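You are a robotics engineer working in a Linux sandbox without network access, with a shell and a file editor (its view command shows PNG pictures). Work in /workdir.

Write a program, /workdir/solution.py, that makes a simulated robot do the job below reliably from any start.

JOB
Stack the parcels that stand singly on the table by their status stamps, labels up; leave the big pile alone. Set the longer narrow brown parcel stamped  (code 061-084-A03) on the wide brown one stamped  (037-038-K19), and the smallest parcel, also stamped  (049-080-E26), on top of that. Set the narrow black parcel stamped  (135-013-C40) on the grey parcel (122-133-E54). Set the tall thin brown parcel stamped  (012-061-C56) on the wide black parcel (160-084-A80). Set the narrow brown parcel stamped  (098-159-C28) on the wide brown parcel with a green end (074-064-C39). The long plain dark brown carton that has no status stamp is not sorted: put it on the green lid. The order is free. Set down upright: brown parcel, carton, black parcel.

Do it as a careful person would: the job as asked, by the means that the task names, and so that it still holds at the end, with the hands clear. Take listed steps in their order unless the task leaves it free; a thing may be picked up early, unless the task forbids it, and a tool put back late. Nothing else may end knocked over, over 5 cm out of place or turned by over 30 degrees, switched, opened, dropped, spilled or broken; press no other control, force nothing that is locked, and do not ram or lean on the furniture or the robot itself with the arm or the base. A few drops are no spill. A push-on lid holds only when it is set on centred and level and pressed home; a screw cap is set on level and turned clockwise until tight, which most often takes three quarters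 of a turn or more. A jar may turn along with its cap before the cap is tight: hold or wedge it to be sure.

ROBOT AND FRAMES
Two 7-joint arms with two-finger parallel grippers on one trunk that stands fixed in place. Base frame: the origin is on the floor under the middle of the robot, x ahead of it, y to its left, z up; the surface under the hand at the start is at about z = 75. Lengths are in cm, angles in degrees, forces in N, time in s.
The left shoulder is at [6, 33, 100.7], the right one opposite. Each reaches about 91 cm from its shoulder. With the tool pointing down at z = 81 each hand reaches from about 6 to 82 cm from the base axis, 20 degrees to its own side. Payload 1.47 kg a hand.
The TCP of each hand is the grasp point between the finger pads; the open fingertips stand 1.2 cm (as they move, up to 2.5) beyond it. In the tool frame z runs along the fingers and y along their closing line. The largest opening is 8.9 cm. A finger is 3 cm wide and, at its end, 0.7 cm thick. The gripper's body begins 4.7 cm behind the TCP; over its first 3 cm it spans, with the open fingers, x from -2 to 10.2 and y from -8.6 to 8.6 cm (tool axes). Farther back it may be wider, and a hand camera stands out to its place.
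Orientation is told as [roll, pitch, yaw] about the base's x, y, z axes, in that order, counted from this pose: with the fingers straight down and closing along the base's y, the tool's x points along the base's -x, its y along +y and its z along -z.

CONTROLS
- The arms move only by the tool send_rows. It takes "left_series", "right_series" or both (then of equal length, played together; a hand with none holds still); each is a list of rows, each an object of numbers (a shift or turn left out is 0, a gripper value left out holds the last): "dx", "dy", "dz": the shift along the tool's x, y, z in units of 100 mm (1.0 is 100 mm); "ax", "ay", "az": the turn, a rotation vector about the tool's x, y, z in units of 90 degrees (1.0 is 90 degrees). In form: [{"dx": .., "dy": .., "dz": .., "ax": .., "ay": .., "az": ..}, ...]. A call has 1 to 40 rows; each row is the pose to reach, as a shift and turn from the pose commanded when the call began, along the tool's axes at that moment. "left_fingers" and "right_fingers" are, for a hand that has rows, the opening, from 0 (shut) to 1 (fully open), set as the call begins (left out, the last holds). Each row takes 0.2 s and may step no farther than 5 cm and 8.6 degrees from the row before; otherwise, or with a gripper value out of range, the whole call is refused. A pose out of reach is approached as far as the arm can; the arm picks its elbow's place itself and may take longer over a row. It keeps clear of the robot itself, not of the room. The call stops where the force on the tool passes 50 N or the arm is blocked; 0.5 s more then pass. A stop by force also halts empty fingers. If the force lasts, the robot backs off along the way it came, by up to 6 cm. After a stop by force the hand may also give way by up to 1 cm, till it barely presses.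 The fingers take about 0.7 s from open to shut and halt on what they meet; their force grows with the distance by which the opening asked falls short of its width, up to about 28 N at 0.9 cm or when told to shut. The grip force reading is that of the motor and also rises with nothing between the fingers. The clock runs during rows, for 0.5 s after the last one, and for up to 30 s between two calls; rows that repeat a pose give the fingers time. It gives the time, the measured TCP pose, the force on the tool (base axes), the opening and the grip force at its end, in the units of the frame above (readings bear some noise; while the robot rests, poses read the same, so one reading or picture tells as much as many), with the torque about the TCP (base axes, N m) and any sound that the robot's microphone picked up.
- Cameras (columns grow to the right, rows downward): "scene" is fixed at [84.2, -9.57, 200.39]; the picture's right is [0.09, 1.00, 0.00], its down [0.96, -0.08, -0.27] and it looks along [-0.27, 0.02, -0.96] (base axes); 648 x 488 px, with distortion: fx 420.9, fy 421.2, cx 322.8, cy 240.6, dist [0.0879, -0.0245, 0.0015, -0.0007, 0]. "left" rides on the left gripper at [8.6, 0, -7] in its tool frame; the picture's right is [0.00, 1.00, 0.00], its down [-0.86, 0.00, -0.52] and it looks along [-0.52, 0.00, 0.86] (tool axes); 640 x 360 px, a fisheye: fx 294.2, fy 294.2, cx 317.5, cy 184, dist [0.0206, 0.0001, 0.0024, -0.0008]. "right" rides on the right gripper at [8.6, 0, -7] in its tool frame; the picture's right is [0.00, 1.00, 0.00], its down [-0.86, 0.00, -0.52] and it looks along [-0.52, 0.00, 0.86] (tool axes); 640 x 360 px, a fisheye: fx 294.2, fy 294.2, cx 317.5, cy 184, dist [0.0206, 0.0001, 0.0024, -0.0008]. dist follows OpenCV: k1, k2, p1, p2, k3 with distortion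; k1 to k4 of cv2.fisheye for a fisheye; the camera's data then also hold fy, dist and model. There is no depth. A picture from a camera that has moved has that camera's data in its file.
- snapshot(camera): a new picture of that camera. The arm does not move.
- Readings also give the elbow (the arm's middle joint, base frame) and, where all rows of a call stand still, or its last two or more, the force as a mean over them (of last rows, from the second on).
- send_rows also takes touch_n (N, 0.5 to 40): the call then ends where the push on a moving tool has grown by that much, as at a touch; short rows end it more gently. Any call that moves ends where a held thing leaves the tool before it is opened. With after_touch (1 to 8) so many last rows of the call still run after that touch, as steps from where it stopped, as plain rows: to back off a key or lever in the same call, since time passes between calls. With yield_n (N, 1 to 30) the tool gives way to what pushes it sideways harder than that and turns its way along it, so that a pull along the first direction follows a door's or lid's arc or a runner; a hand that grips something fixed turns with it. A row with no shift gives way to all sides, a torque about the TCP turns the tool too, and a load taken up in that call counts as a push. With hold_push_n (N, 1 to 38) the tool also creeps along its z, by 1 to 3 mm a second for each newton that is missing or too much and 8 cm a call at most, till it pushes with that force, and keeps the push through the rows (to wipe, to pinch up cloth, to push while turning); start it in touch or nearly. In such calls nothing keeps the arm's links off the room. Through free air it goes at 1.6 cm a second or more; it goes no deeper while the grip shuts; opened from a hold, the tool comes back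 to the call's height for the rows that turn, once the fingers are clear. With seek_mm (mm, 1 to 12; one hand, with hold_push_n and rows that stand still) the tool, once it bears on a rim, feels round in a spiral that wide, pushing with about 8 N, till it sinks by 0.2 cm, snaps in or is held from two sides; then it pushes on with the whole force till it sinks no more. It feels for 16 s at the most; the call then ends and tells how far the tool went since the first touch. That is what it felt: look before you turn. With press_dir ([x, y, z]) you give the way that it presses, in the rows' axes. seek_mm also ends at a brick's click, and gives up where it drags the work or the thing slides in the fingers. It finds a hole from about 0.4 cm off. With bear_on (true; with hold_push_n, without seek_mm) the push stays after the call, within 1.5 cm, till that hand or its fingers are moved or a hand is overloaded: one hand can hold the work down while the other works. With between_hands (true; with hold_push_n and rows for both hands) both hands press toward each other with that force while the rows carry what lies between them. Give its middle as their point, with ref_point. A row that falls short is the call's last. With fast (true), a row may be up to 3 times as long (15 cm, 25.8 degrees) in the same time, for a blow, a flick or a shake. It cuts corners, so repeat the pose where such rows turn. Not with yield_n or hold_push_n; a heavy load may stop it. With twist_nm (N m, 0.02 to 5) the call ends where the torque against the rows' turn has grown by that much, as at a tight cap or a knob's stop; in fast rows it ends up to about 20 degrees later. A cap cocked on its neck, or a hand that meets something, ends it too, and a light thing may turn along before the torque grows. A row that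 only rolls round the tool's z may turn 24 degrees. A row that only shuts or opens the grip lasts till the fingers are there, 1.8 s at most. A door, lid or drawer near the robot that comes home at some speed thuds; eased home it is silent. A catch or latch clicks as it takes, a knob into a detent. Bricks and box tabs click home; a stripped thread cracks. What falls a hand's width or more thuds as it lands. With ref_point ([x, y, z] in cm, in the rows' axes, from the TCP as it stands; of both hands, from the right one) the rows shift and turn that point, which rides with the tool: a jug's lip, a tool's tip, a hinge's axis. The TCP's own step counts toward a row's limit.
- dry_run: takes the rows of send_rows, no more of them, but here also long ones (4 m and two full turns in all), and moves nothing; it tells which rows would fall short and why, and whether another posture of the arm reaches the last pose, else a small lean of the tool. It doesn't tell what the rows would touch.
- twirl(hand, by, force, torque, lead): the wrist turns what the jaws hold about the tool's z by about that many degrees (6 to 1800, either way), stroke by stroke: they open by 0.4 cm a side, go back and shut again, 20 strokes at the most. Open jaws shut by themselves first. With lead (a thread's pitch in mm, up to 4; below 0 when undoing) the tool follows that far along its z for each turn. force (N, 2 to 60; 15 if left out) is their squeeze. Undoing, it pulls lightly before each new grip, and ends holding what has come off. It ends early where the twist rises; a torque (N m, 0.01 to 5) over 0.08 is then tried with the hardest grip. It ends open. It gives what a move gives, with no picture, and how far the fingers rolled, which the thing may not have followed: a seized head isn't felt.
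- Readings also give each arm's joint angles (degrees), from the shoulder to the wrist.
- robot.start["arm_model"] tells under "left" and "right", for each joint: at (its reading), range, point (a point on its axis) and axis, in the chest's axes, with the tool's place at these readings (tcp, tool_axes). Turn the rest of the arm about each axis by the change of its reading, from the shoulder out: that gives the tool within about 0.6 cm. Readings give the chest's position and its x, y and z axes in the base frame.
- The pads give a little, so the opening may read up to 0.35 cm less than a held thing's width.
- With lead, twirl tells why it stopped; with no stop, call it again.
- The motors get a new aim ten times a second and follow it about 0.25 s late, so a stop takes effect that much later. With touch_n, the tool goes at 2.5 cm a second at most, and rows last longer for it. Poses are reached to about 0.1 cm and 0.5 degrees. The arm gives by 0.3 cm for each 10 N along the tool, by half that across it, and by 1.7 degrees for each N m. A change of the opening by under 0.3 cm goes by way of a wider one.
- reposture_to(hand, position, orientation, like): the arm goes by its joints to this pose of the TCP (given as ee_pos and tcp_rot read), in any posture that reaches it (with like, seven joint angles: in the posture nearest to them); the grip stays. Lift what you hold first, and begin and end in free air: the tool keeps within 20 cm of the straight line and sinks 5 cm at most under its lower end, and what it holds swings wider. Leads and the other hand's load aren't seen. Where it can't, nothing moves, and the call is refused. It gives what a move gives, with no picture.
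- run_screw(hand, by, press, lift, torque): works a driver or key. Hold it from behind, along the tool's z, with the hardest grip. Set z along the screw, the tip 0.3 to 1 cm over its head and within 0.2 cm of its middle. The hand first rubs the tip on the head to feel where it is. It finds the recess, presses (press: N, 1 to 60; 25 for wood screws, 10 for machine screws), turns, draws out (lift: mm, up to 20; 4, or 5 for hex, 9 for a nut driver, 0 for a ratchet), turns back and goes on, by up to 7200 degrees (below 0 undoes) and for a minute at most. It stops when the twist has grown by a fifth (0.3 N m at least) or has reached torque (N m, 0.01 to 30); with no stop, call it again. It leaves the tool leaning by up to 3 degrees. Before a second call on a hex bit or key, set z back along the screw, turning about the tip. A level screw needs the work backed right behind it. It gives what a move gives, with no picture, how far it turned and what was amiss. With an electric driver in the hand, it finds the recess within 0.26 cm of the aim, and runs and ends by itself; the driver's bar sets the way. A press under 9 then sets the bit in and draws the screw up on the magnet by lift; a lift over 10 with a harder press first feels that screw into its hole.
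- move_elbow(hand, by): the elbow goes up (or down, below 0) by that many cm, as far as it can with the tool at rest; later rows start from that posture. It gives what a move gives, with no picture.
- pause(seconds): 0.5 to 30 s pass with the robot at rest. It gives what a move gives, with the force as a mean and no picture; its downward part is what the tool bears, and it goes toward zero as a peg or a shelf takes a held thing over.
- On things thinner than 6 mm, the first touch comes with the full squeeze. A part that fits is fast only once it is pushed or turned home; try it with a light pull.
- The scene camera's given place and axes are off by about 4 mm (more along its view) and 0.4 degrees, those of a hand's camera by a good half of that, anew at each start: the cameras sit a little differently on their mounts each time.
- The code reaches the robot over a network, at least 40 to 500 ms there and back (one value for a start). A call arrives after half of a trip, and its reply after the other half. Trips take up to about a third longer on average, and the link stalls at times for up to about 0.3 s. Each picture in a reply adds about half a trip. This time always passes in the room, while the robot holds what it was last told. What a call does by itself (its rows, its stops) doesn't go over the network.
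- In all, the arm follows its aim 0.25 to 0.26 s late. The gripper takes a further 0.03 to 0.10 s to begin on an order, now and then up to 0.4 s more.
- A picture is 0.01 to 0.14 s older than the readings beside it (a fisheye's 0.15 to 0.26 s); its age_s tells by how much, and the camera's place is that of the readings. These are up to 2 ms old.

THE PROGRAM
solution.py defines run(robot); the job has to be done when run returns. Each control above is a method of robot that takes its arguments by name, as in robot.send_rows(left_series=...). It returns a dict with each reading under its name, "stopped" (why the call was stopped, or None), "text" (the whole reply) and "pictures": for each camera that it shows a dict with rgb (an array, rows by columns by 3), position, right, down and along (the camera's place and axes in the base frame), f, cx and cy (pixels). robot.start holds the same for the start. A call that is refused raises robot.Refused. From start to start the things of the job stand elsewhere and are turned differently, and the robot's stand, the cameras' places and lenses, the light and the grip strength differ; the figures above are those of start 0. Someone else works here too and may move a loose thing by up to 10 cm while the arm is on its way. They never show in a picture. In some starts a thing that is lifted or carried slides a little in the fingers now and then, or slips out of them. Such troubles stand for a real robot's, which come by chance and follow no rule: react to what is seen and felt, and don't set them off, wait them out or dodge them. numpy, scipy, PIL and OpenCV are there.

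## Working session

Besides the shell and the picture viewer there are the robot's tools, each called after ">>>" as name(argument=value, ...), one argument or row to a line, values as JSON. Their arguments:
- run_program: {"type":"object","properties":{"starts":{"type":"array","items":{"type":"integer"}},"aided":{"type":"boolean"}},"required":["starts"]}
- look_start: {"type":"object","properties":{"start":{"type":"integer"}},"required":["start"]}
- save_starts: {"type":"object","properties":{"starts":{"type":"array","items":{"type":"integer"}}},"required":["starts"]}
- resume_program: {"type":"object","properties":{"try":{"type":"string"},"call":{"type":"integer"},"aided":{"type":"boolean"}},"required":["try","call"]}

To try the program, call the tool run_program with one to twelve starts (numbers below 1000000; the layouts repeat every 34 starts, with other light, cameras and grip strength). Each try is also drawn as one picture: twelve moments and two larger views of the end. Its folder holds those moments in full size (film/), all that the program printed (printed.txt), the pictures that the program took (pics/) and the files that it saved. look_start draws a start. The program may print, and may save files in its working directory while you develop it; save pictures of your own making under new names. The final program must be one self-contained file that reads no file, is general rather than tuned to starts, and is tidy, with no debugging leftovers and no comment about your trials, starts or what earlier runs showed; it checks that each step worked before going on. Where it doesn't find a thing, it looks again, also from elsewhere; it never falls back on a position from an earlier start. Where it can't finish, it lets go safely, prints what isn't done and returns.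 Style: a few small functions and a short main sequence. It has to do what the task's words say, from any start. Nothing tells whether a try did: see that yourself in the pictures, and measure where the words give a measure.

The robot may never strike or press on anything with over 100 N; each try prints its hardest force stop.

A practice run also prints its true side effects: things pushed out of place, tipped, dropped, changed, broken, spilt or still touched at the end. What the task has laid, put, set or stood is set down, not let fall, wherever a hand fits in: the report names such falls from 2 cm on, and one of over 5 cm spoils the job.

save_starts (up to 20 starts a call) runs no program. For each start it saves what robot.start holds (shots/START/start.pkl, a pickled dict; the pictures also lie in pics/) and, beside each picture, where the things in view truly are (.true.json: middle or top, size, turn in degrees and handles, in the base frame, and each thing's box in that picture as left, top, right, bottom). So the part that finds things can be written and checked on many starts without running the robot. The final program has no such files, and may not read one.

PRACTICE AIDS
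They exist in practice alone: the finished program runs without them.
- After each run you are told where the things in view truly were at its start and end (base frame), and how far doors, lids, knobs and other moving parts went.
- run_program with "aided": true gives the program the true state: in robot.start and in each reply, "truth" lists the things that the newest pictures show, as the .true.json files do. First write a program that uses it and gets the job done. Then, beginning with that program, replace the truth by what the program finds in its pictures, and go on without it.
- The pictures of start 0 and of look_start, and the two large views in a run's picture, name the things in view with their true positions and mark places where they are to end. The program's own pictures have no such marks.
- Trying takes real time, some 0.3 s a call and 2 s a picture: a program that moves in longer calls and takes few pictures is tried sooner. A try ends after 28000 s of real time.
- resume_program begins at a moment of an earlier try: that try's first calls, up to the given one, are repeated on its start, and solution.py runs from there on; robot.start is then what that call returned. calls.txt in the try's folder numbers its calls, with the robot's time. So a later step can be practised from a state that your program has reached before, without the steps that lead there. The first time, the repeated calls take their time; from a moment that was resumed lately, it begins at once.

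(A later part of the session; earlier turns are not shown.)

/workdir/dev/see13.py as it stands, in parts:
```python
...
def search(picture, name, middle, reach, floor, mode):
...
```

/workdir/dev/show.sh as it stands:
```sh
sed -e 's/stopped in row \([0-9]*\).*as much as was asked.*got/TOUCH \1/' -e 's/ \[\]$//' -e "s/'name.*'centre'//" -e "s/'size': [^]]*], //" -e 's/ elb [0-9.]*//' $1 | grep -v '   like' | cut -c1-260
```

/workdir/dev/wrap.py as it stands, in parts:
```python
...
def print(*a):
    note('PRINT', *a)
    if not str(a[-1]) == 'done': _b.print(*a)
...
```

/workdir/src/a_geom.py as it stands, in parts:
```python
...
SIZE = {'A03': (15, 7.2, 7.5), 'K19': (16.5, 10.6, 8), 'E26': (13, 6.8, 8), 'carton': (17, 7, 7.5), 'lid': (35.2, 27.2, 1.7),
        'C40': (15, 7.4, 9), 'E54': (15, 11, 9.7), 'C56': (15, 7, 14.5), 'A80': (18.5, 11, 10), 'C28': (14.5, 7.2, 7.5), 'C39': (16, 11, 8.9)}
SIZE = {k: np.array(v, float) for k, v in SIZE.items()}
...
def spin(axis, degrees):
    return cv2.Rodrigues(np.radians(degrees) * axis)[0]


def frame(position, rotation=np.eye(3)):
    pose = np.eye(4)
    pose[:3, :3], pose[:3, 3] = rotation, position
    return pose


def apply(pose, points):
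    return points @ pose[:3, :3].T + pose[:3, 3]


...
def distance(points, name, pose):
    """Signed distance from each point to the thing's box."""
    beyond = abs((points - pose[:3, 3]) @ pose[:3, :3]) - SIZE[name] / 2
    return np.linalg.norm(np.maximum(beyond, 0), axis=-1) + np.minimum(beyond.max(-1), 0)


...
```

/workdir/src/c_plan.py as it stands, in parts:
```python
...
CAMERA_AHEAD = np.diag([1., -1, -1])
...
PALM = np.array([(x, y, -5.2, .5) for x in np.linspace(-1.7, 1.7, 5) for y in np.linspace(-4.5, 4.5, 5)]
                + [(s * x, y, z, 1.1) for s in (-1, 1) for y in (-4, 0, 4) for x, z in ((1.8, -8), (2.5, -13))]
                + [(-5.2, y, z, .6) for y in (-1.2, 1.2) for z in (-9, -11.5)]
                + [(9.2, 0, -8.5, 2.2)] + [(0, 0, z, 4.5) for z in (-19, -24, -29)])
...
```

```bash
cd /workdir && bash dev/show.sh runs/015_start115/log.txt | sed -e 's/ F \[[^]]*\]//' | grep -E 'PLAN|PRINT|look [lr]|DRY|fingers|FAIL|err [1-9][0-9.]* ' | cut -c1-150 | head -70
```

```text
PLAN A03 None right cost 10.9 lean 0 [0.  0.  0.4] from [ 57.6 -13.5  78.8] to [ 65.  -10.   78.8]
  look right 0.1s A03:92/0.2
  look right 0.1s A03:84/0.2
fingers t50 r [58.04, -13.21, 79.12] err 0.00 0.0 gap 7.22 q [19, 29, 2, 108, -1, 42, -51] 
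follow t68 r [65.08, -9.91, 79.16] err 2.56 0.5 gap 7.22 q [22, 43, -1, 85, 1, 52, -39] TOUCH 15
fingers t70 r [65.06, -9.92, 79.17] err 0.00 0.0 gap 8.84 q [22, 43, -1, 85, 1, 52, -39] 
PLAN A03 K19 right cost 7.6 lean 52 [-4.   0.   1.5] from [ 64.6 -10.3  78.8] to [89.5  2.9 86.8]
  look right 0.1s A03:94/0.3
  look right 0.1s A03:88/0.3
fingers t96 r [63.04, -13.37, 80.45] err 0.00 0.0 gap 7.18 q [7, 30, 4, 116, 97, 35, -135] 
follow t106 r [82.48, -13.31, 90.13] err 16.22 0.2 gap 7.18 q [9, 71, 46, 30, 112, -39, -148] 
follow t128 r [85.54, 2.13, 88.46] err 2.66 0.3 gap 7.18 q [35, 70, -23, 49, 4, 14, 23] TOUCH 12
fingers t130 r [85.54, 2.13, 88.46] err 0.00 0.0 gap 8.81 q [35, 70, -23, 49, 4, 14, 23] 
PLAN E26 None right cost 11.3 lean 0 [0.  0.  0.6] from [41.5 18.  79. ] to [ 65. -10.  79.]
  look right 0.1s E26:87/0.3
  look right 0.3s E26:80/0.3
fingers t155 r [41.73, 18.33, 79.55] err 0.00 0.0 gap 6.8 q [54, 41, 2, 87, -1, 52, -73] 
follow t188 r [65.02, -10.08, 79.53] err 2.43 0.2 gap 6.8 q [31, 43, -13, 84, 12, 53, -45] TOUCH 24
fingers t190 r [65.01, -10.08, 79.54] err 0.00 0.0 gap 8.81 q [32, 44, -14, 84, 11, 54, -45] 
PLAN E26 A03 right cost 7.2 lean 52 [3.  0.  1.8] from [ 64.6 -10.5  79. ] to [88.7  2.2 94.5]
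  look right 0.0s E26:93/0.4
  look right 0.1s E26:84/0.4
fingers t213 r [63.72, -12.67, 80.9] err 0.00 0.0 gap 7.61 q [-28, 40, 46, 114, 78, 14, -130] 
PRINT E26: the fingers did not shut on it
fingers t215 r [63.71, -12.69, 80.81] err 0.00 0.0 gap 8.88 q [-28, 40, 46, 114, 78, 14, -131] 
PLAN E26 A03 right cost 7.2 lean 52 [3.  0.  1.8] from [ 64.8 -10.4  79. ] to [88.7  2.2 94.5]
  look right 0.1s E26:93/0.4
  look right 0.1s E26:84/0.4
fingers t241 r [63.76, -12.55, 80.98] err 0.00 0.0 gap 7.5 q [-28, 40, 46, 114, 76, 15, -129] 
PRINT E26: the fingers did not shut on it
fingers t243 r [63.72, -12.56, 80.85] err 0.00 0.0 gap 8.85 q [-28, 40, 46, 114, 76, 15, -130] 
PLAN E26 None right cost 10.3 lean 0 [0.  0.  0.6] from [ 64.9 -10.2  79. ] to [ 70. -10.  79.]
  look right 0.0s E26:90/0.2
  look right 0.1s E26:83/0.2
fingers t268 r [65.3, -9.8, 79.54] err 0.00 0.0 gap 6.8 q [20, 43, 1, 83, -1, 54, -39] 
follow t286 r [70.11, -9.98, 79.54] err 2.44 0.1 gap 6.8 q [19, 54, 2, 65, -1, 61, -40] TOUCH 15
fingers t288 r [70.1, -9.99, 79.54] err 0.00 0.0 gap 8.85 q [19, 54, 2, 65, -1, 61, -40] 
PLAN E26 A03 right cost 7.2 lean 52 [3.  0.  1.8] from [ 69.7 -10.4  79. ] to [88.7  2.2 94.5]
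  look right 0.1s E26:93/0.4
  look right 0.1s E26:83/0.4
fingers t313 r [68.76, -12.59, 80.87] err 0.00 0.0 gap 7.59 q [-26, 48, 46, 106, 58, 13, -114] 
PRINT E26: the fingers did not shut on it
fingers t315 r [68.75, -12.59, 80.79] err 0.00 0.0 gap 8.9 q [-26, 48, 46, 106, 58, 13, -115] 
PLAN E26 A03 right cost 7.2 lean 52 [3.  0.  1.8] from [ 69.9 -10.2  79. ] to [88.7  2.2 94.5]
  look right 0.1s E26:93/0.4
  look right 0.0s E26:83/0.4
fingers t340 r [68.97, -12.49, 81.01] err 0.00 0.0 gap 7.47 q [-26, 48, 45, 105, 57, 14, -114] 
follow t361 r [85.54, 1.75, 96.87] err 3.08 0.5 gap 6.78 q [41, 66, -36, 48, 25, 22, 11] TOUCH 8
fingers t362 r [85.53, 1.69, 96.86] err 0.00 0.0 gap 8.83 q [41, 66, -36, 47, 25, 23, 10] 
PLAN carton lid right cost 4.0 lean 24 [0. 0. 1.] from [ 32.4 -40.1  78.8] to [ 85.4 -33.3  80.4]
  look right 0.4s carton:66/0.3
PRINT carton: it has been moved
PLAN carton lid right cost 4.0 lean 24 [0. 0. 1.] from [ 32.4 -40.   78.8] to [ 85.4 -33.3  80.4]
  look right 0.5s carton:62/1.1
PRINT carton: it has been moved
PLAN carton lid right cost 5.2 lean 24 [-1.5  0.   2.4] from [ 32.4 -40.   78.8] to [ 85.4 -33.3  80.4]
  look right 0.4s carton:72/0.8
PRINT carton: it has been moved
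PLAN carton None right cost 6.4 lean -11 [0.  0.  0.4] from [ 32.3 -40.2  78.8] to [ 60.  -15.   78.8]
  look right 0.5s carton:78/0.6
  look right 0.4s carton:63/0.8
fingers t439 r [33.72, -39.94, 79.09] err 0.00 0.0 gap 7.08 q [-22, -7, 10, 157, -2, 41, -11] 
follow t461 r [60.02, -14.97, 79.16] err 2.56 0.4 gap 7.0 q [3, 41, 21, 89, -17, 64, -1] TOUCH 13
fingers t464 r [59.96, -14.94, 79.12] err 0.00 0.0 gap 8.88 q [3, 41, 21, 90, -17, 64, -1] 
PLAN carton lid right cost 1.9 lean 33 [0.  0.  1.5] from [ 58.9 -15.8  78.8] to [ 88.4 -33.4  80.4]
  look right 0.4s carton:74/0.3
  look right 0.5s carton:72/0.3
fingers t488 r [59.15, -15.54, 80.33] err 0.00 0.0 gap 6.8 q [-9, 25, 30, 134, 22, -8, -40] 
follow t507 r [88.43, -33.29, 82.02] err 2.52 0.2 gap 6.8 q [3, 66, -6, 53, 8, 29, -3] TOUCH 12
fingers t510 r [88.43, -33.29, 82.03] err 0.00 0.0 gap 8.88 q [3, 66, -6, 53, 8, 29, -3] 
```

```bash
cd /workdir && cat > dev/deep.py <<'E'
import sys,re,glob,collections
exec(''.join(open('src/'+f).read() for f in('a_geom.py','c_plan.py')))
out=collections.defaultdict(list)
for d in sorted(glob.glob('runs/*/log.txt')):
    if d<'runs/008': continue
    plan=None
    for l in open(d).read().split('\n'):
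        if l.startswith('PLAN'): plan=l
        if l.startswith('fingers') and plan and 'lean' in plan:
            n=plan.split()[1]; m=re.search(r'lean (\S+) \[([^\]]*)\]',plan); lean=float(m.group(1)); g=np.array(m.group(2).split(),float)
            gap=float(re.search(r'gap (\S+)',l).group(1)); plan=None
            if gap>8.5 or gap<5: continue
            res=[]
            for sx in {abs(g[0]),-abs(g[0])}:
                grip=frame([sx,0,g[2]],spin(Y,-lean)@CAMERA_AHEAD)
                if (distance(apply(grip,PALM[:,:3]),n,np.eye(4))-PALM[:,3]).min()<.4: continue
                pts=np.array([(x,0,z) for x in np.linspace(-1.5,1.5,7) for z in np.arange(-7,0,.05)])
                res.append(-pts[distance(apply(grip,pts),n,np.eye(4))<0,2].min())
            if res: out[round(max(res),1)].append((round(gap-SIZE[n][1],1),n,lean))
for k in sorted(out):
    v=[x[0] for x in out[k]]; print(k,len(v),'median',np.median(v),'max',max(v),sorted(set((x[1],int(x[2])) for x in out[k] if x[0]>.25)))
E
python dev/deep.py
```

```text
1.3 8 median 0.0 max 0.0 []
1.6 2 median 0.0 max 0.0 []
1.7 8 median 0.0 max -0.0 []
2.1 12 median 0.0 max -0.0 []
2.5 3 median 0.0 max -0.0 []
2.6 5 median 0.0 max 0.1 []
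3.0 2 median 0.0 max 0.0 []
3.3 47 median 0.0 max 0.1 []
3.4 114 median 0.0 max 0.1 []
3.5 57 median 0.0 max 0.1 []
3.6 57 median 0.0 max 0.1 []
3.7 143 median 0.0 max 0.4 [('C28', -11)]
3.8 42 median 0.1 max 0.3 [('C40', 12), ('C56', 12), ('E26', 12)]
3.9 4 median 0.6499999999999999 max 1.0 [('E26', 46)]
4.0 3 median 0.2 max 0.2 []
4.1 12 median 0.0 max 0.8 [('E26', 52)]
```

```bash
cd /workdir; ls; wc -l src/*; cat src/a_geom.py src/b_see.py src/b_table.py
```

```text
dev
pics
runs
shots
solution.py
src
src_aided
start0
   86 src/a_geom.py
  270 src/b_see.py
   91 src/b_table.py
  144 src/c_plan.py
  169 src/d_move.py
  107 src/e_job.py
  867 total
import functools
import itertools
from collections import namedtuple

import cv2
import numpy as np
from scipy.optimize import minimize
from scipy.spatial.transform import Rotation

TABLE = 75.0
SIZE = {'A03': (15, 7.2, 7.5), 'K19': (16.5, 10.6, 8), 'E26': (13, 6.8, 8), 'carton': (17, 7, 7.5), 'lid': (35.2, 27.2, 1.7),
        'C40': (15, 7.4, 9), 'E54': (15, 11, 9.7), 'C56': (15, 7, 14.5), 'A80': (18.5, 11, 10), 'C28': (14.5, 7.2, 7.5), 'C39': (16, 11, 8.9)}
SIZE = {k: np.array(v, float) for k, v in SIZE.items()}
GOES_ON = {'A03': 'K19', 'E26': 'A03', 'carton': 'lid', 'C28': 'C39', 'C40': 'E54', 'C56': 'A80'}
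X, Y, Z = np.eye(3)
ENDS = np.eye(4), np.diag([-1., -1, 1, 1])


def spin(axis, degrees):
    return cv2.Rodrigues(np.radians(degrees) * axis)[0]


def frame(position, rotation=np.eye(3)):
    pose = np.eye(4)
    pose[:3, :3], pose[:3, 3] = rotation, position
    return pose


def apply(pose, points):
    return points @ pose[:3, :3].T + pose[:3, 3]


def raised(pose, by):
    return frame(by * Z) @ pose


def bearing(vector):
    return np.degrees(np.arctan2(vector[1], vector[0]))


def wrap(degrees, period=360):
    return (degrees + period / 2) % period - period / 2


def upright(name, x, y, yaw, floor=TABLE):
    return frame([x, y, floor + SIZE[name][2] / 2], spin(Z, yaw))


def top_of(name, pose):
    return pose[2, 3] + SIZE[name][2] / 2


def floor_of(name, pose):
    return pose[2, 3] - SIZE[name][2] / 2


def apart(one, other):
    """The distance and the angle between two poses."""
    step = np.linalg.inv(one) @ other
    return np.linalg.norm(step[:3, 3]), np.degrees(np.arccos(np.clip((np.trace(step) - 2) / 2, -1, 1)))


def shifted(one, other):
    """About how far a parcel's ends move between two poses."""
    far, angle = apart(one, other)
    return np.hypot(far, angle / 8)


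def distance(points, name, pose):
    """Signed distance from each point to the thing's box."""
    beyond = abs((points - pose[:3, 3]) @ pose[:3, :3]) - SIZE[name] / 2
    return np.linalg.norm(np.maximum(beyond, 0), axis=-1) + np.minimum(beyond.max(-1), 0)


def rests_on(name, pose, base, base_pose, share):
    """Whether a thing stands on the base, with its middle within that share of the base's top."""
    offset = (pose - base_pose)[:3, 3] @ base_pose[:3, :2]
    return abs(floor_of(name, pose) - top_of(base, base_pose)) < .5 and all(abs(offset) < share * SIZE[base][:2] / 2)


def without(things, *names):
    return {name: pose for name, pose in things.items() if name not in names}


def cheapest(options):
    return sorted((option for option in options if option[0] < np.inf), key=lambda option: option[0])


WHITE, INK, BLUE, RED = (235, 235, 235), (40, 40, 40), (168, 170, 205), (215, 130, 135)
OLIVE, BROWN, TAN, BLACK, GREY = (107, 93, 56), (120, 102, 70), (145, 125, 90), (33, 30, 30), (163, 158, 145)
# Each parcel's top: code, colour, whether the label has a black tag, the stamp's number of signs,
# the label's (x, y, angle, length, width) and the stamp's (x, y, angle).
TOPS = {'A03': ('061-084-A03', OLIVE, True, 2, (1.93, -.05, 182.2, 9.69, 6.09), (-1.37, -.19, 176)),
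        'K19': ('037-038-K19', TAN, True, 2, (-1.13, .29, 188.9, 11.28, 7.67), (-5.16, -.18, 156)),
        'E26': ('049-080-E26', BROWN, False, 2, (.88, -.02, 2.3, 8.99, 5.66), (3.6, -.19, -10)),
        'C40': ('135-013-C40', BLACK, True, 3, (-.13, -.02, 1.5, 9.89, 6.22), (4.38, .11, 5)),
        'E54': ('122-133-E54', GREY, True, 3, (-.03, .18, 8.7, 11.19, 7.62), (4.53, .72, -15)),
        'C56': ('012-061-C56', BROWN, True, 3, (-1.46, -.06, 2.4, 9.31, 5.82), (2.99, -.05, 14)),
        'A80': ('160-084-A80', BLACK, False, 3, (1.4, .06, 10.2, 11.27, 7.7), (4.67, .54, 2)),
        'C28': ('098-159-C28', BROWN, False, 3, (.33, .06, -1.6, 9.69, 6.06), (2.66, .42, -12)),
        'C39': ('074-064-C39', TAN, True, 3, (-.96, .34, 172.1, 11.18, 7.57), (-4.63, -2.68, 162))}
DOTS = 20


def write(page, text, box, colour, weight):
    (width, height), _ = cv2.getTextSize(text, 0, 1, weight)
    letters = cv2.putText(np.zeros((height + 4, width, 3), np.uint8), text, (0, height), 0, 1, (255,) * 3, weight)
    left, top, right, bottom = box
    field = page[top:bottom, left:right]
    field += cv2.resize(letters, field.shape[1::-1], interpolation=cv2.INTER_AREA) / 255 * (colour - field)


def draw_label(code, tagged):
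    page = np.full((200, 124, 3), WHITE, np.float32)
    page[22:44, 12:112] = page[111:139, 90:117] = 138
    page[47:53, 40:85] = 180
    page[82:102, 28:116] = page[146:162, 8:100] = 212
    cv2.circle(page, (14, 89), 6, INK, -1)
    if tagged:
        page[111:139, 8:58] = INK
        write(page, code[:3], (13, 116, 53, 136), WHITE, 5)
    else:
        page[:12, :54] = 145, 175, 220
    write(page, 'STANDARD', (5, 3, 46, 11), INK, 3)
    write(page, '0.20 kg', (84, 3, 120, 11), INK, 3)
    write(page, code, (13, 58, 111, 74), INK, 4)
    return page


def draw_stamp(signs):
    page = cv2.rectangle(np.full((44, 92, 3), WHITE, np.float32), (3, 3), (88, 40), RED, 2)
    for middle in {2: (29, 63), 3: (22, 46, 70)}[signs]:
        page[9:35, middle - 13 + signs:middle + 13 - signs] = BLUE
    return page


def paste(top, page, x, y, angle, length, width):
    turn = spin(Z, -90 - angle)[:2, :2] * DOTS * [width / page.shape[1], length / page.shape[0]]
    shift = (np.array(top.shape[1::-1]) - 1) / 2 + [DOTS * x, -DOTS * y] - turn @ (np.array(page.shape[1::-1]) - 1) / 2
    cv2.warpAffine(page, np.c_[turn, shift], top.shape[1::-1], top, borderMode=cv2.BORDER_TRANSPARENT)


@functools.cache
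def drawing(name):
    """A thing's top from above, DOTS to the cm."""
    shape = (*np.rint(DOTS * SIZE[name][1::-1]).astype(int), 3)
    if name == 'lid':
        top = np.full(shape, (55, 78, 70), np.float32)
        top[72:-72, 72:-72] = 170, 225, 175
        return top
    code, colour, tagged, signs, label, stamp = TOPS[name]
    top = np.full(shape, colour, np.float32)
    paste(top, draw_label(code, tagged), *label)
    paste(top, draw_stamp(signs), *stamp, 2.15, 4.55)
    return top


def pixels(picture, points):
    x, y, z = ((points - picture['position']) @ picture[axis] for axis in ('right', 'down', 'along'))
    k = picture['dist']
    if picture['model'] == 'fisheye':
        out = np.hypot(x, y) + 1e-9
        angle = np.arctan2(out, z)
        scale = angle * np.polyval([*k[3::-1], 1], angle ** 2) / out
        u, v = x * scale, y * scale
    else:
        x, y = x / z, y / z
        square = x * x + y * y
        scale = np.polyval([k[4], k[1], k[0], 1], square) + 2 * (k[2] * y + k[3] * x)
        u, v = x * scale + k[3] * square, y * scale + k[2] * square
    return np.float32(picture['f'] * u + picture['cx']), np.float32(picture['fy'] * v + picture['cy'])


def grain(picture, point):
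    """How many cm one pixel spans at this point."""
    return np.linalg.norm(point - picture['position']) / picture['f']


def shows(picture, points):
    """Which points lie in the picture and, in a hand's camera, off its dark rim and its fingers."""
    u, v = pixels(picture, points)
    height, width = picture['rgb'].shape[:2]
    inside = (u > 2) & (v > 2) & (u < width - 3) & (v < height - 3)
    if picture['model'] != 'fisheye':
        return inside
    aside, below = abs(u - picture['cx']) / picture['f'], (v - picture['cy']) / picture['f']
    return inside & (np.hypot(aside, below) < 1.05) & ((aside < .33) | (below < .13))


def sample(picture, image, points):
    return cv2.remap(image, *pixels(picture, points), cv2.INTER_LINEAR, borderMode=cv2.BORDER_REPLICATE)


def grid(length, width, height, step):
    """Points of a level rectangle, laid out as a picture from above."""
    xs, ys = ((np.arange(count) - (count - 1) / 2) * step for count in (int(length / step), int(width / step)))
    return np.stack(np.broadcast_arrays(xs, -ys[:, None], height), -1)


def soften(image, sigma):
    return cv2.GaussianBlur(np.float32(image), (0, 0), sigma)


def pattern(name, step, blur):
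    """Points on a thing's top and the colours that they should show."""
    length, width, height = SIZE[name]
    points = grid(length - .4, width - .2, height / 2, step)
    spots = np.float32((points[..., :2] * [1, -1] + [length / 2, width / 2]) * DOTS - .5)
    return points, cv2.remap(soften(drawing(name), blur * DOTS), spots, None, cv2.INTER_LINEAR)


def detail(patch):
    """Fine changes of brightness and, weighted more, of hue."""
    return cv2.transform(patch - soften(patch, 3.5), np.float32([[1, 1, 1], [3, -3, 0], [-1.5, -1.5, 3]]) / 3)


def nudged(pose, change):
    """The pose shifted by x, y and turned about the upright; a turn of 1 is 10 degrees."""
    return frame(pose[:3, 3] + [*change[:2], 0], spin(Z, 10 * change[2]) @ pose[:3, :3])


def relit(seen, wanted, paper, sigma):
    """A patch with the light's colour and the shadows taken out, judged by its white paper."""
    seen = seen * (wanted[paper].mean(0) / (seen[paper].mean(0) + 1))
    return seen * ((soften(wanted[..., 1] * paper, sigma) + 2) / (soften(seen[..., 1] * paper, sigma) + 2))[..., None]


def descend(misfit, tick):
    """The change of x, y and turn that makes the misfit least."""
    change = np.zeros(3)
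    for _ in range(8):
        now = misfit(change)
        slopes = [(misfit(change + step) - now) / tick for step in tick * np.eye(3)]
        step = np.linalg.lstsq(np.transpose(slopes), now, rcond=None)[0]
        change -= step / max(1, np.linalg.norm(step) / .7)
    return change


def fit_top(picture, name, pose):
    """Fits the drawing of a thing's top to the picture; gives (likeness, pose)."""
    span, scale = grain(picture, pose[:3, 3]), 3 if name == 'lid' else 1
    for blur in (.7 * scale, max(.3, .7 * span) * scale):
        points, wanted = pattern(name, 1.2 * blur, np.hypot(blur, .6 * span))
        image, bright = soften(picture['rgb'], blur / span), wanted[..., 1] > 175
        inside = shows(picture, apply(pose, points))
        near = inside & (soften(bright, .5 * scale / blur) > .1)
        if inside[bright].mean() < .6:
            return 0, pose

        def excess(change):
            seen = sample(picture, image, apply(nudged(pose, change), points))
            return relit(seen, wanted, bright & inside, scale / blur) - wanted

        change = descend(lambda change: np.tanh(detail(excess(change))[near] / 30).ravel(), blur / 4)
        error, pose = excess(change), nudged(pose, change)
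    marks = np.corrcoef(detail(wanted + error)[near].ravel(), detail(wanted)[near].ravel())[0, 1]
    colours = np.mean(1 / (1 + (error[inside] ** 2).mean(-1) / 30 ** 2))
    return (marks + colours) / 2, pose


def edges(patch):
    """The direction of each edge in a patch, whatever its strength."""
    slope = np.dstack(np.gradient(np.log(patch[..., 1] + 30)))
    return slope / np.hypot(np.linalg.norm(slope, axis=-1, keepdims=True), .03)


def distinct(ranked, count):
    """The first few poses that differ from those before them."""
    poses = []
    for pose in ranked:
        if len(poses) < count and all(np.linalg.norm((pose - other)[:3, 3]) > 3 or pose[:3, 0] @ other[:3, 0] < .8 for other in poses):
            poses.append(pose)
    return poses


def search_top(picture, name, middle, reach, floor):
    """Upright poses within reach of the middle at which the picture's edges run like those of the thing's top."""
    step = .5
    wanted, count = edges(pattern(name, step, .8 * step)[1]), int(reach / step)
    image = soften(picture['rgb'], .6 * step / grain(picture, [*middle, floor]))
    area = grid(*(np.array(wanted.shape[1::-1]) + 2 * count + .5) * step, SIZE[name][2] / 2, step)
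    shifts, peaks = grid(*[(2 * count + 1.5) * step] * 2, 0, step), []
    for yaw in range(0, 360, 10):
        pose = upright(name, *middle, yaw, floor)
        points = apply(pose, area)
        seen = edges(sample(picture, image, points)) * shows(picture, points)[..., None]
        match = cv2.matchTemplate(seen, wanted, cv2.TM_CCORR) / (wanted ** 2).sum()
        peak = (match > .35) & (match == cv2.dilate(match, np.ones((9, 9)))) & (np.linalg.norm(shifts, axis=-1) < reach)
        peaks += [(-value, pose @ frame(shift)) for value, shift in zip(match[peak], shifts[peak])]
    return distinct([pose for _, pose in cheapest(peaks)], 2 + int(reach / 10))


def tints(picture, blur):
    """How far each pixel's brightness and hue are from the carton's, with the table's wood as the measure."""
    tint = cv2.transform(np.log(soften(picture['rgb'], blur) + 4), np.float32([[1 / 3] * 3, [1, 0, -1], [1, -1, 0]]))
    wood = tint[(tint > [3.5, .55, .08]).all(-1)]
    return np.float32((tint - (np.median(wood, 0) if len(wood) else 0) + [.5, .47, .11]) / [.5, .14, .06])


@functools.cache
def ribs(name):
    """Points along the twelve edges of a thing's box, and the normals of the two faces that meet at each."""
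    half = SIZE[name] / 2
    return np.array([(half * (one + other + share * along), one, other)
                     for along, first, second in ((X, Y, Z), (Y, Z, X), (Z, X, Y)) for one in (first, -first) for other in (second, -second)
                     for share in np.linspace(-.7, .7, int(1.2 * half @ along))]).transpose(1, 0, 2)


def plain(tint):
    return np.exp(-(tint ** 2 / [6, 1.5, 1.5]).sum(-1))


def cover(name):
    length, width, height = SIZE[name]
    return grid(length, width, height / 2, 1.7).reshape(-1, 3)


def outline_likeness(picture, tint, name, turn, middles, margin):
    """For each middle, how well the box's outline parts carton colour from other colours."""
    points, one, other = ribs(name)
    rays = ((picture['position'] - middles) @ turn)[:, None] - points
    facing, facing_other = (rays * one).sum(-1, keepdims=True), (rays * other).sum(-1, keepdims=True)
    outward = margin * (abs(facing_other) * one + abs(facing) * other) / np.hypot(facing, facing_other)
    inner, outer, top = (middles[:, None] + spots @ turn.T for spots in (points - outward, points + outward, cover(name)[None]))
    rim = (facing * facing_other < 0)[..., 0]
    step = ((sample(picture, tint, inner) - sample(picture, tint, outer)) ** 2).sum(-1)
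    parting = np.where(shows(picture, outer), step / (step + 1), .6)
    return np.sqrt(plain(sample(picture, tint, top)).mean(1)) * (rim * parting).sum(1) / rim.sum(1)


def fit_outline(picture, name, pose):
    span = grain(picture, pose[:3, 3])
    for margin in (.9, max(.25, 1.5 * span)):
        tint = tints(picture, .7 * margin / span)

        def unlike(change):
            trial = nudged(pose, change)
            return -outline_likeness(picture, tint, name, trial[:3, :3], trial[None, :3, 3], margin)[0]

        best = minimize(unlike, np.zeros(3), method='Nelder-Mead',
                        options=dict(initial_simplex=margin * np.eye(4, 3) - margin / 4, xatol=.02, fatol=1e-3))
        pose = nudged(pose, best.x)
    return -best.fun * (shows(picture, apply(pose, cover(name))).mean() > .65), pose


def search_outline(picture, name, middle, reach, floor):
    """Upright poses within reach of the middle at which the picture shows the carton's colour and outline."""
    centre = upright(name, *middle, 0, floor)[:3, 3]
    tint, shifts = tints(picture, .7 / grain(picture, centre)), grid(2 * reach, 2 * reach, 0, 1)
    tops = centre + shifts + SIZE[name] * Z / 2
    likely = soften(plain(sample(picture, tint, tops)) * shows(picture, tops), 2) > .3
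    middles, peaks = centre + shifts[likely & (np.linalg.norm(shifts, axis=-1) < reach)], []
    for yaw in range(0, 180 if len(middles) else 0, 10):
        match = outline_likeness(picture, tint, name, spin(Z, yaw), middles, 1)
        peaks += [(-match[k], frame(middles[k], spin(Z, yaw))) for k in np.argsort(-match)[:20]]
    return distinct([pose for _, pose in cheapest(peaks)], 2 + int(reach / 20))


CLEAR = .8


def faces(picture, name, pose):
    """Whether the camera looks down steeply enough on the thing's top to tell its place."""
    top = pose[:3, 3] + SIZE[name] * Z / 2
    return shows(picture, top) and (picture['position'] - top)[2] > .35 * np.linalg.norm(picture['position'] - top)


def fit(picture, name, pose):
    return (fit_outline if name == 'carton' else fit_top)(picture, name, pose)


def places(picture, things):
    """Where to search for a lost thing, as (middle, reach, floor): the table in view and the tops that may be covered."""
    far = (TABLE - picture['position'][2]) / picture['along'][2]
    yield (picture['position'] + far * picture['along'])[:2], min(far, 70), TABLE
    for name, pose in things.items():
        if faces(picture, name, pose) and (name == 'lid' or fit(picture, name, pose)[0] < CLEAR):
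            yield pose[:2, 3], SIZE[name][0] / 2, top_of(name, pose)


def sightings(picture, name, things):
    """Where the picture shows a thing, as (likeness, pose); a new place has to match better than the last one."""
    search, enough = (search_outline, .5) if name == 'carton' else (search_top, .75)
    last = things.get(name)
    if last is None:
        found, areas = [], places(picture, things)
    elif faces(picture, name, last):
        found = [fit(picture, name, last)]
        areas = [(last[:2, 3], 13, floor_of(name, last))] if found[0][0] < CLEAR else []
    else:
        return
    for likeness, pose in found + [fit(picture, name, pose) for area in areas for pose in search(picture, name, *area)]:
        if last is not None and name not in TOPS and pose[:3, 0] @ last[:3, 0] < 0:
            pose = pose @ ENDS[1]
        if likeness > enough - .15 * (last is not None and shifted(pose, last) < 3):
            yield likeness, pose


def plausible(name, pose, things):
    """Whether a thing could stand so: on something, and not within another thing."""
    others = without(things, name).items()
    carried = floor_of(name, pose) < TABLE + .5 or any(rests_on(name, pose, *other, 1.15) for other in others)
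    return carried and all(distance(pose[:3, 3], *other) > 2.5 for other in others)


class Table:
    """Where the things stand, as far as the pictures have shown."""

    def __init__(self, robot):
        self.robot, self.things, self.scene_offset = robot, {}, np.zeros(3)

    def stacked(self, name, base, share):
        return {name, base} <= set(self.things) and rests_on(name, self.things[name], base, self.things[base], share)

    def done(self, name):
        return name not in GOES_ON or self.stacked(name, GOES_ON[name], .6) and self.done(GOES_ON[name])

    def uncovered(self):
        return {name for name in self.things if not any(self.stacked(other, name, 1.15) for other in self.things)}

    def lost(self):
        return set(SIZE) - set(self.things)

    def forget(self, *names):
        self.things = without(self.things, *names)

    def look(self, camera, names):
        """Takes a picture and notes where it shows these things, best matches first; gives the names of those seen."""
        picture, seen = dict(self.robot.snapshot(camera=camera)['pictures'][camera]), set()
        picture['position'] = picture['position'] + self.scene_offset * (camera == 'scene')
        for _, name, pose in cheapest((-likeness, name, pose) for name in names for likeness, pose in sightings(picture, name, self.things)):
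            if name not in seen and plausible(name, pose, self.things):
                self.things[name] = pose
                seen.add(name)
        return seen

    def unchanged(self, names):
        """Whether none of these things shows at a new place; the carton's outline is vague when an arm hides a part."""
        before = dict(self.things)
        return all(shifted(self.things[name], before[name]) < (5 if name == 'carton' else 2) for name in self.look('scene', names))

    def align(self, pictures):
        """Learns how far the scene camera is off from what the hands' cameras show."""
        errors = [(pose - self.things[name])[:3, 3] for picture in pictures for name in self.things
                  for _, pose in sightings(picture, name, self.things)]
        if errors:
            self.scene_offset = np.median(errors, 0)
```

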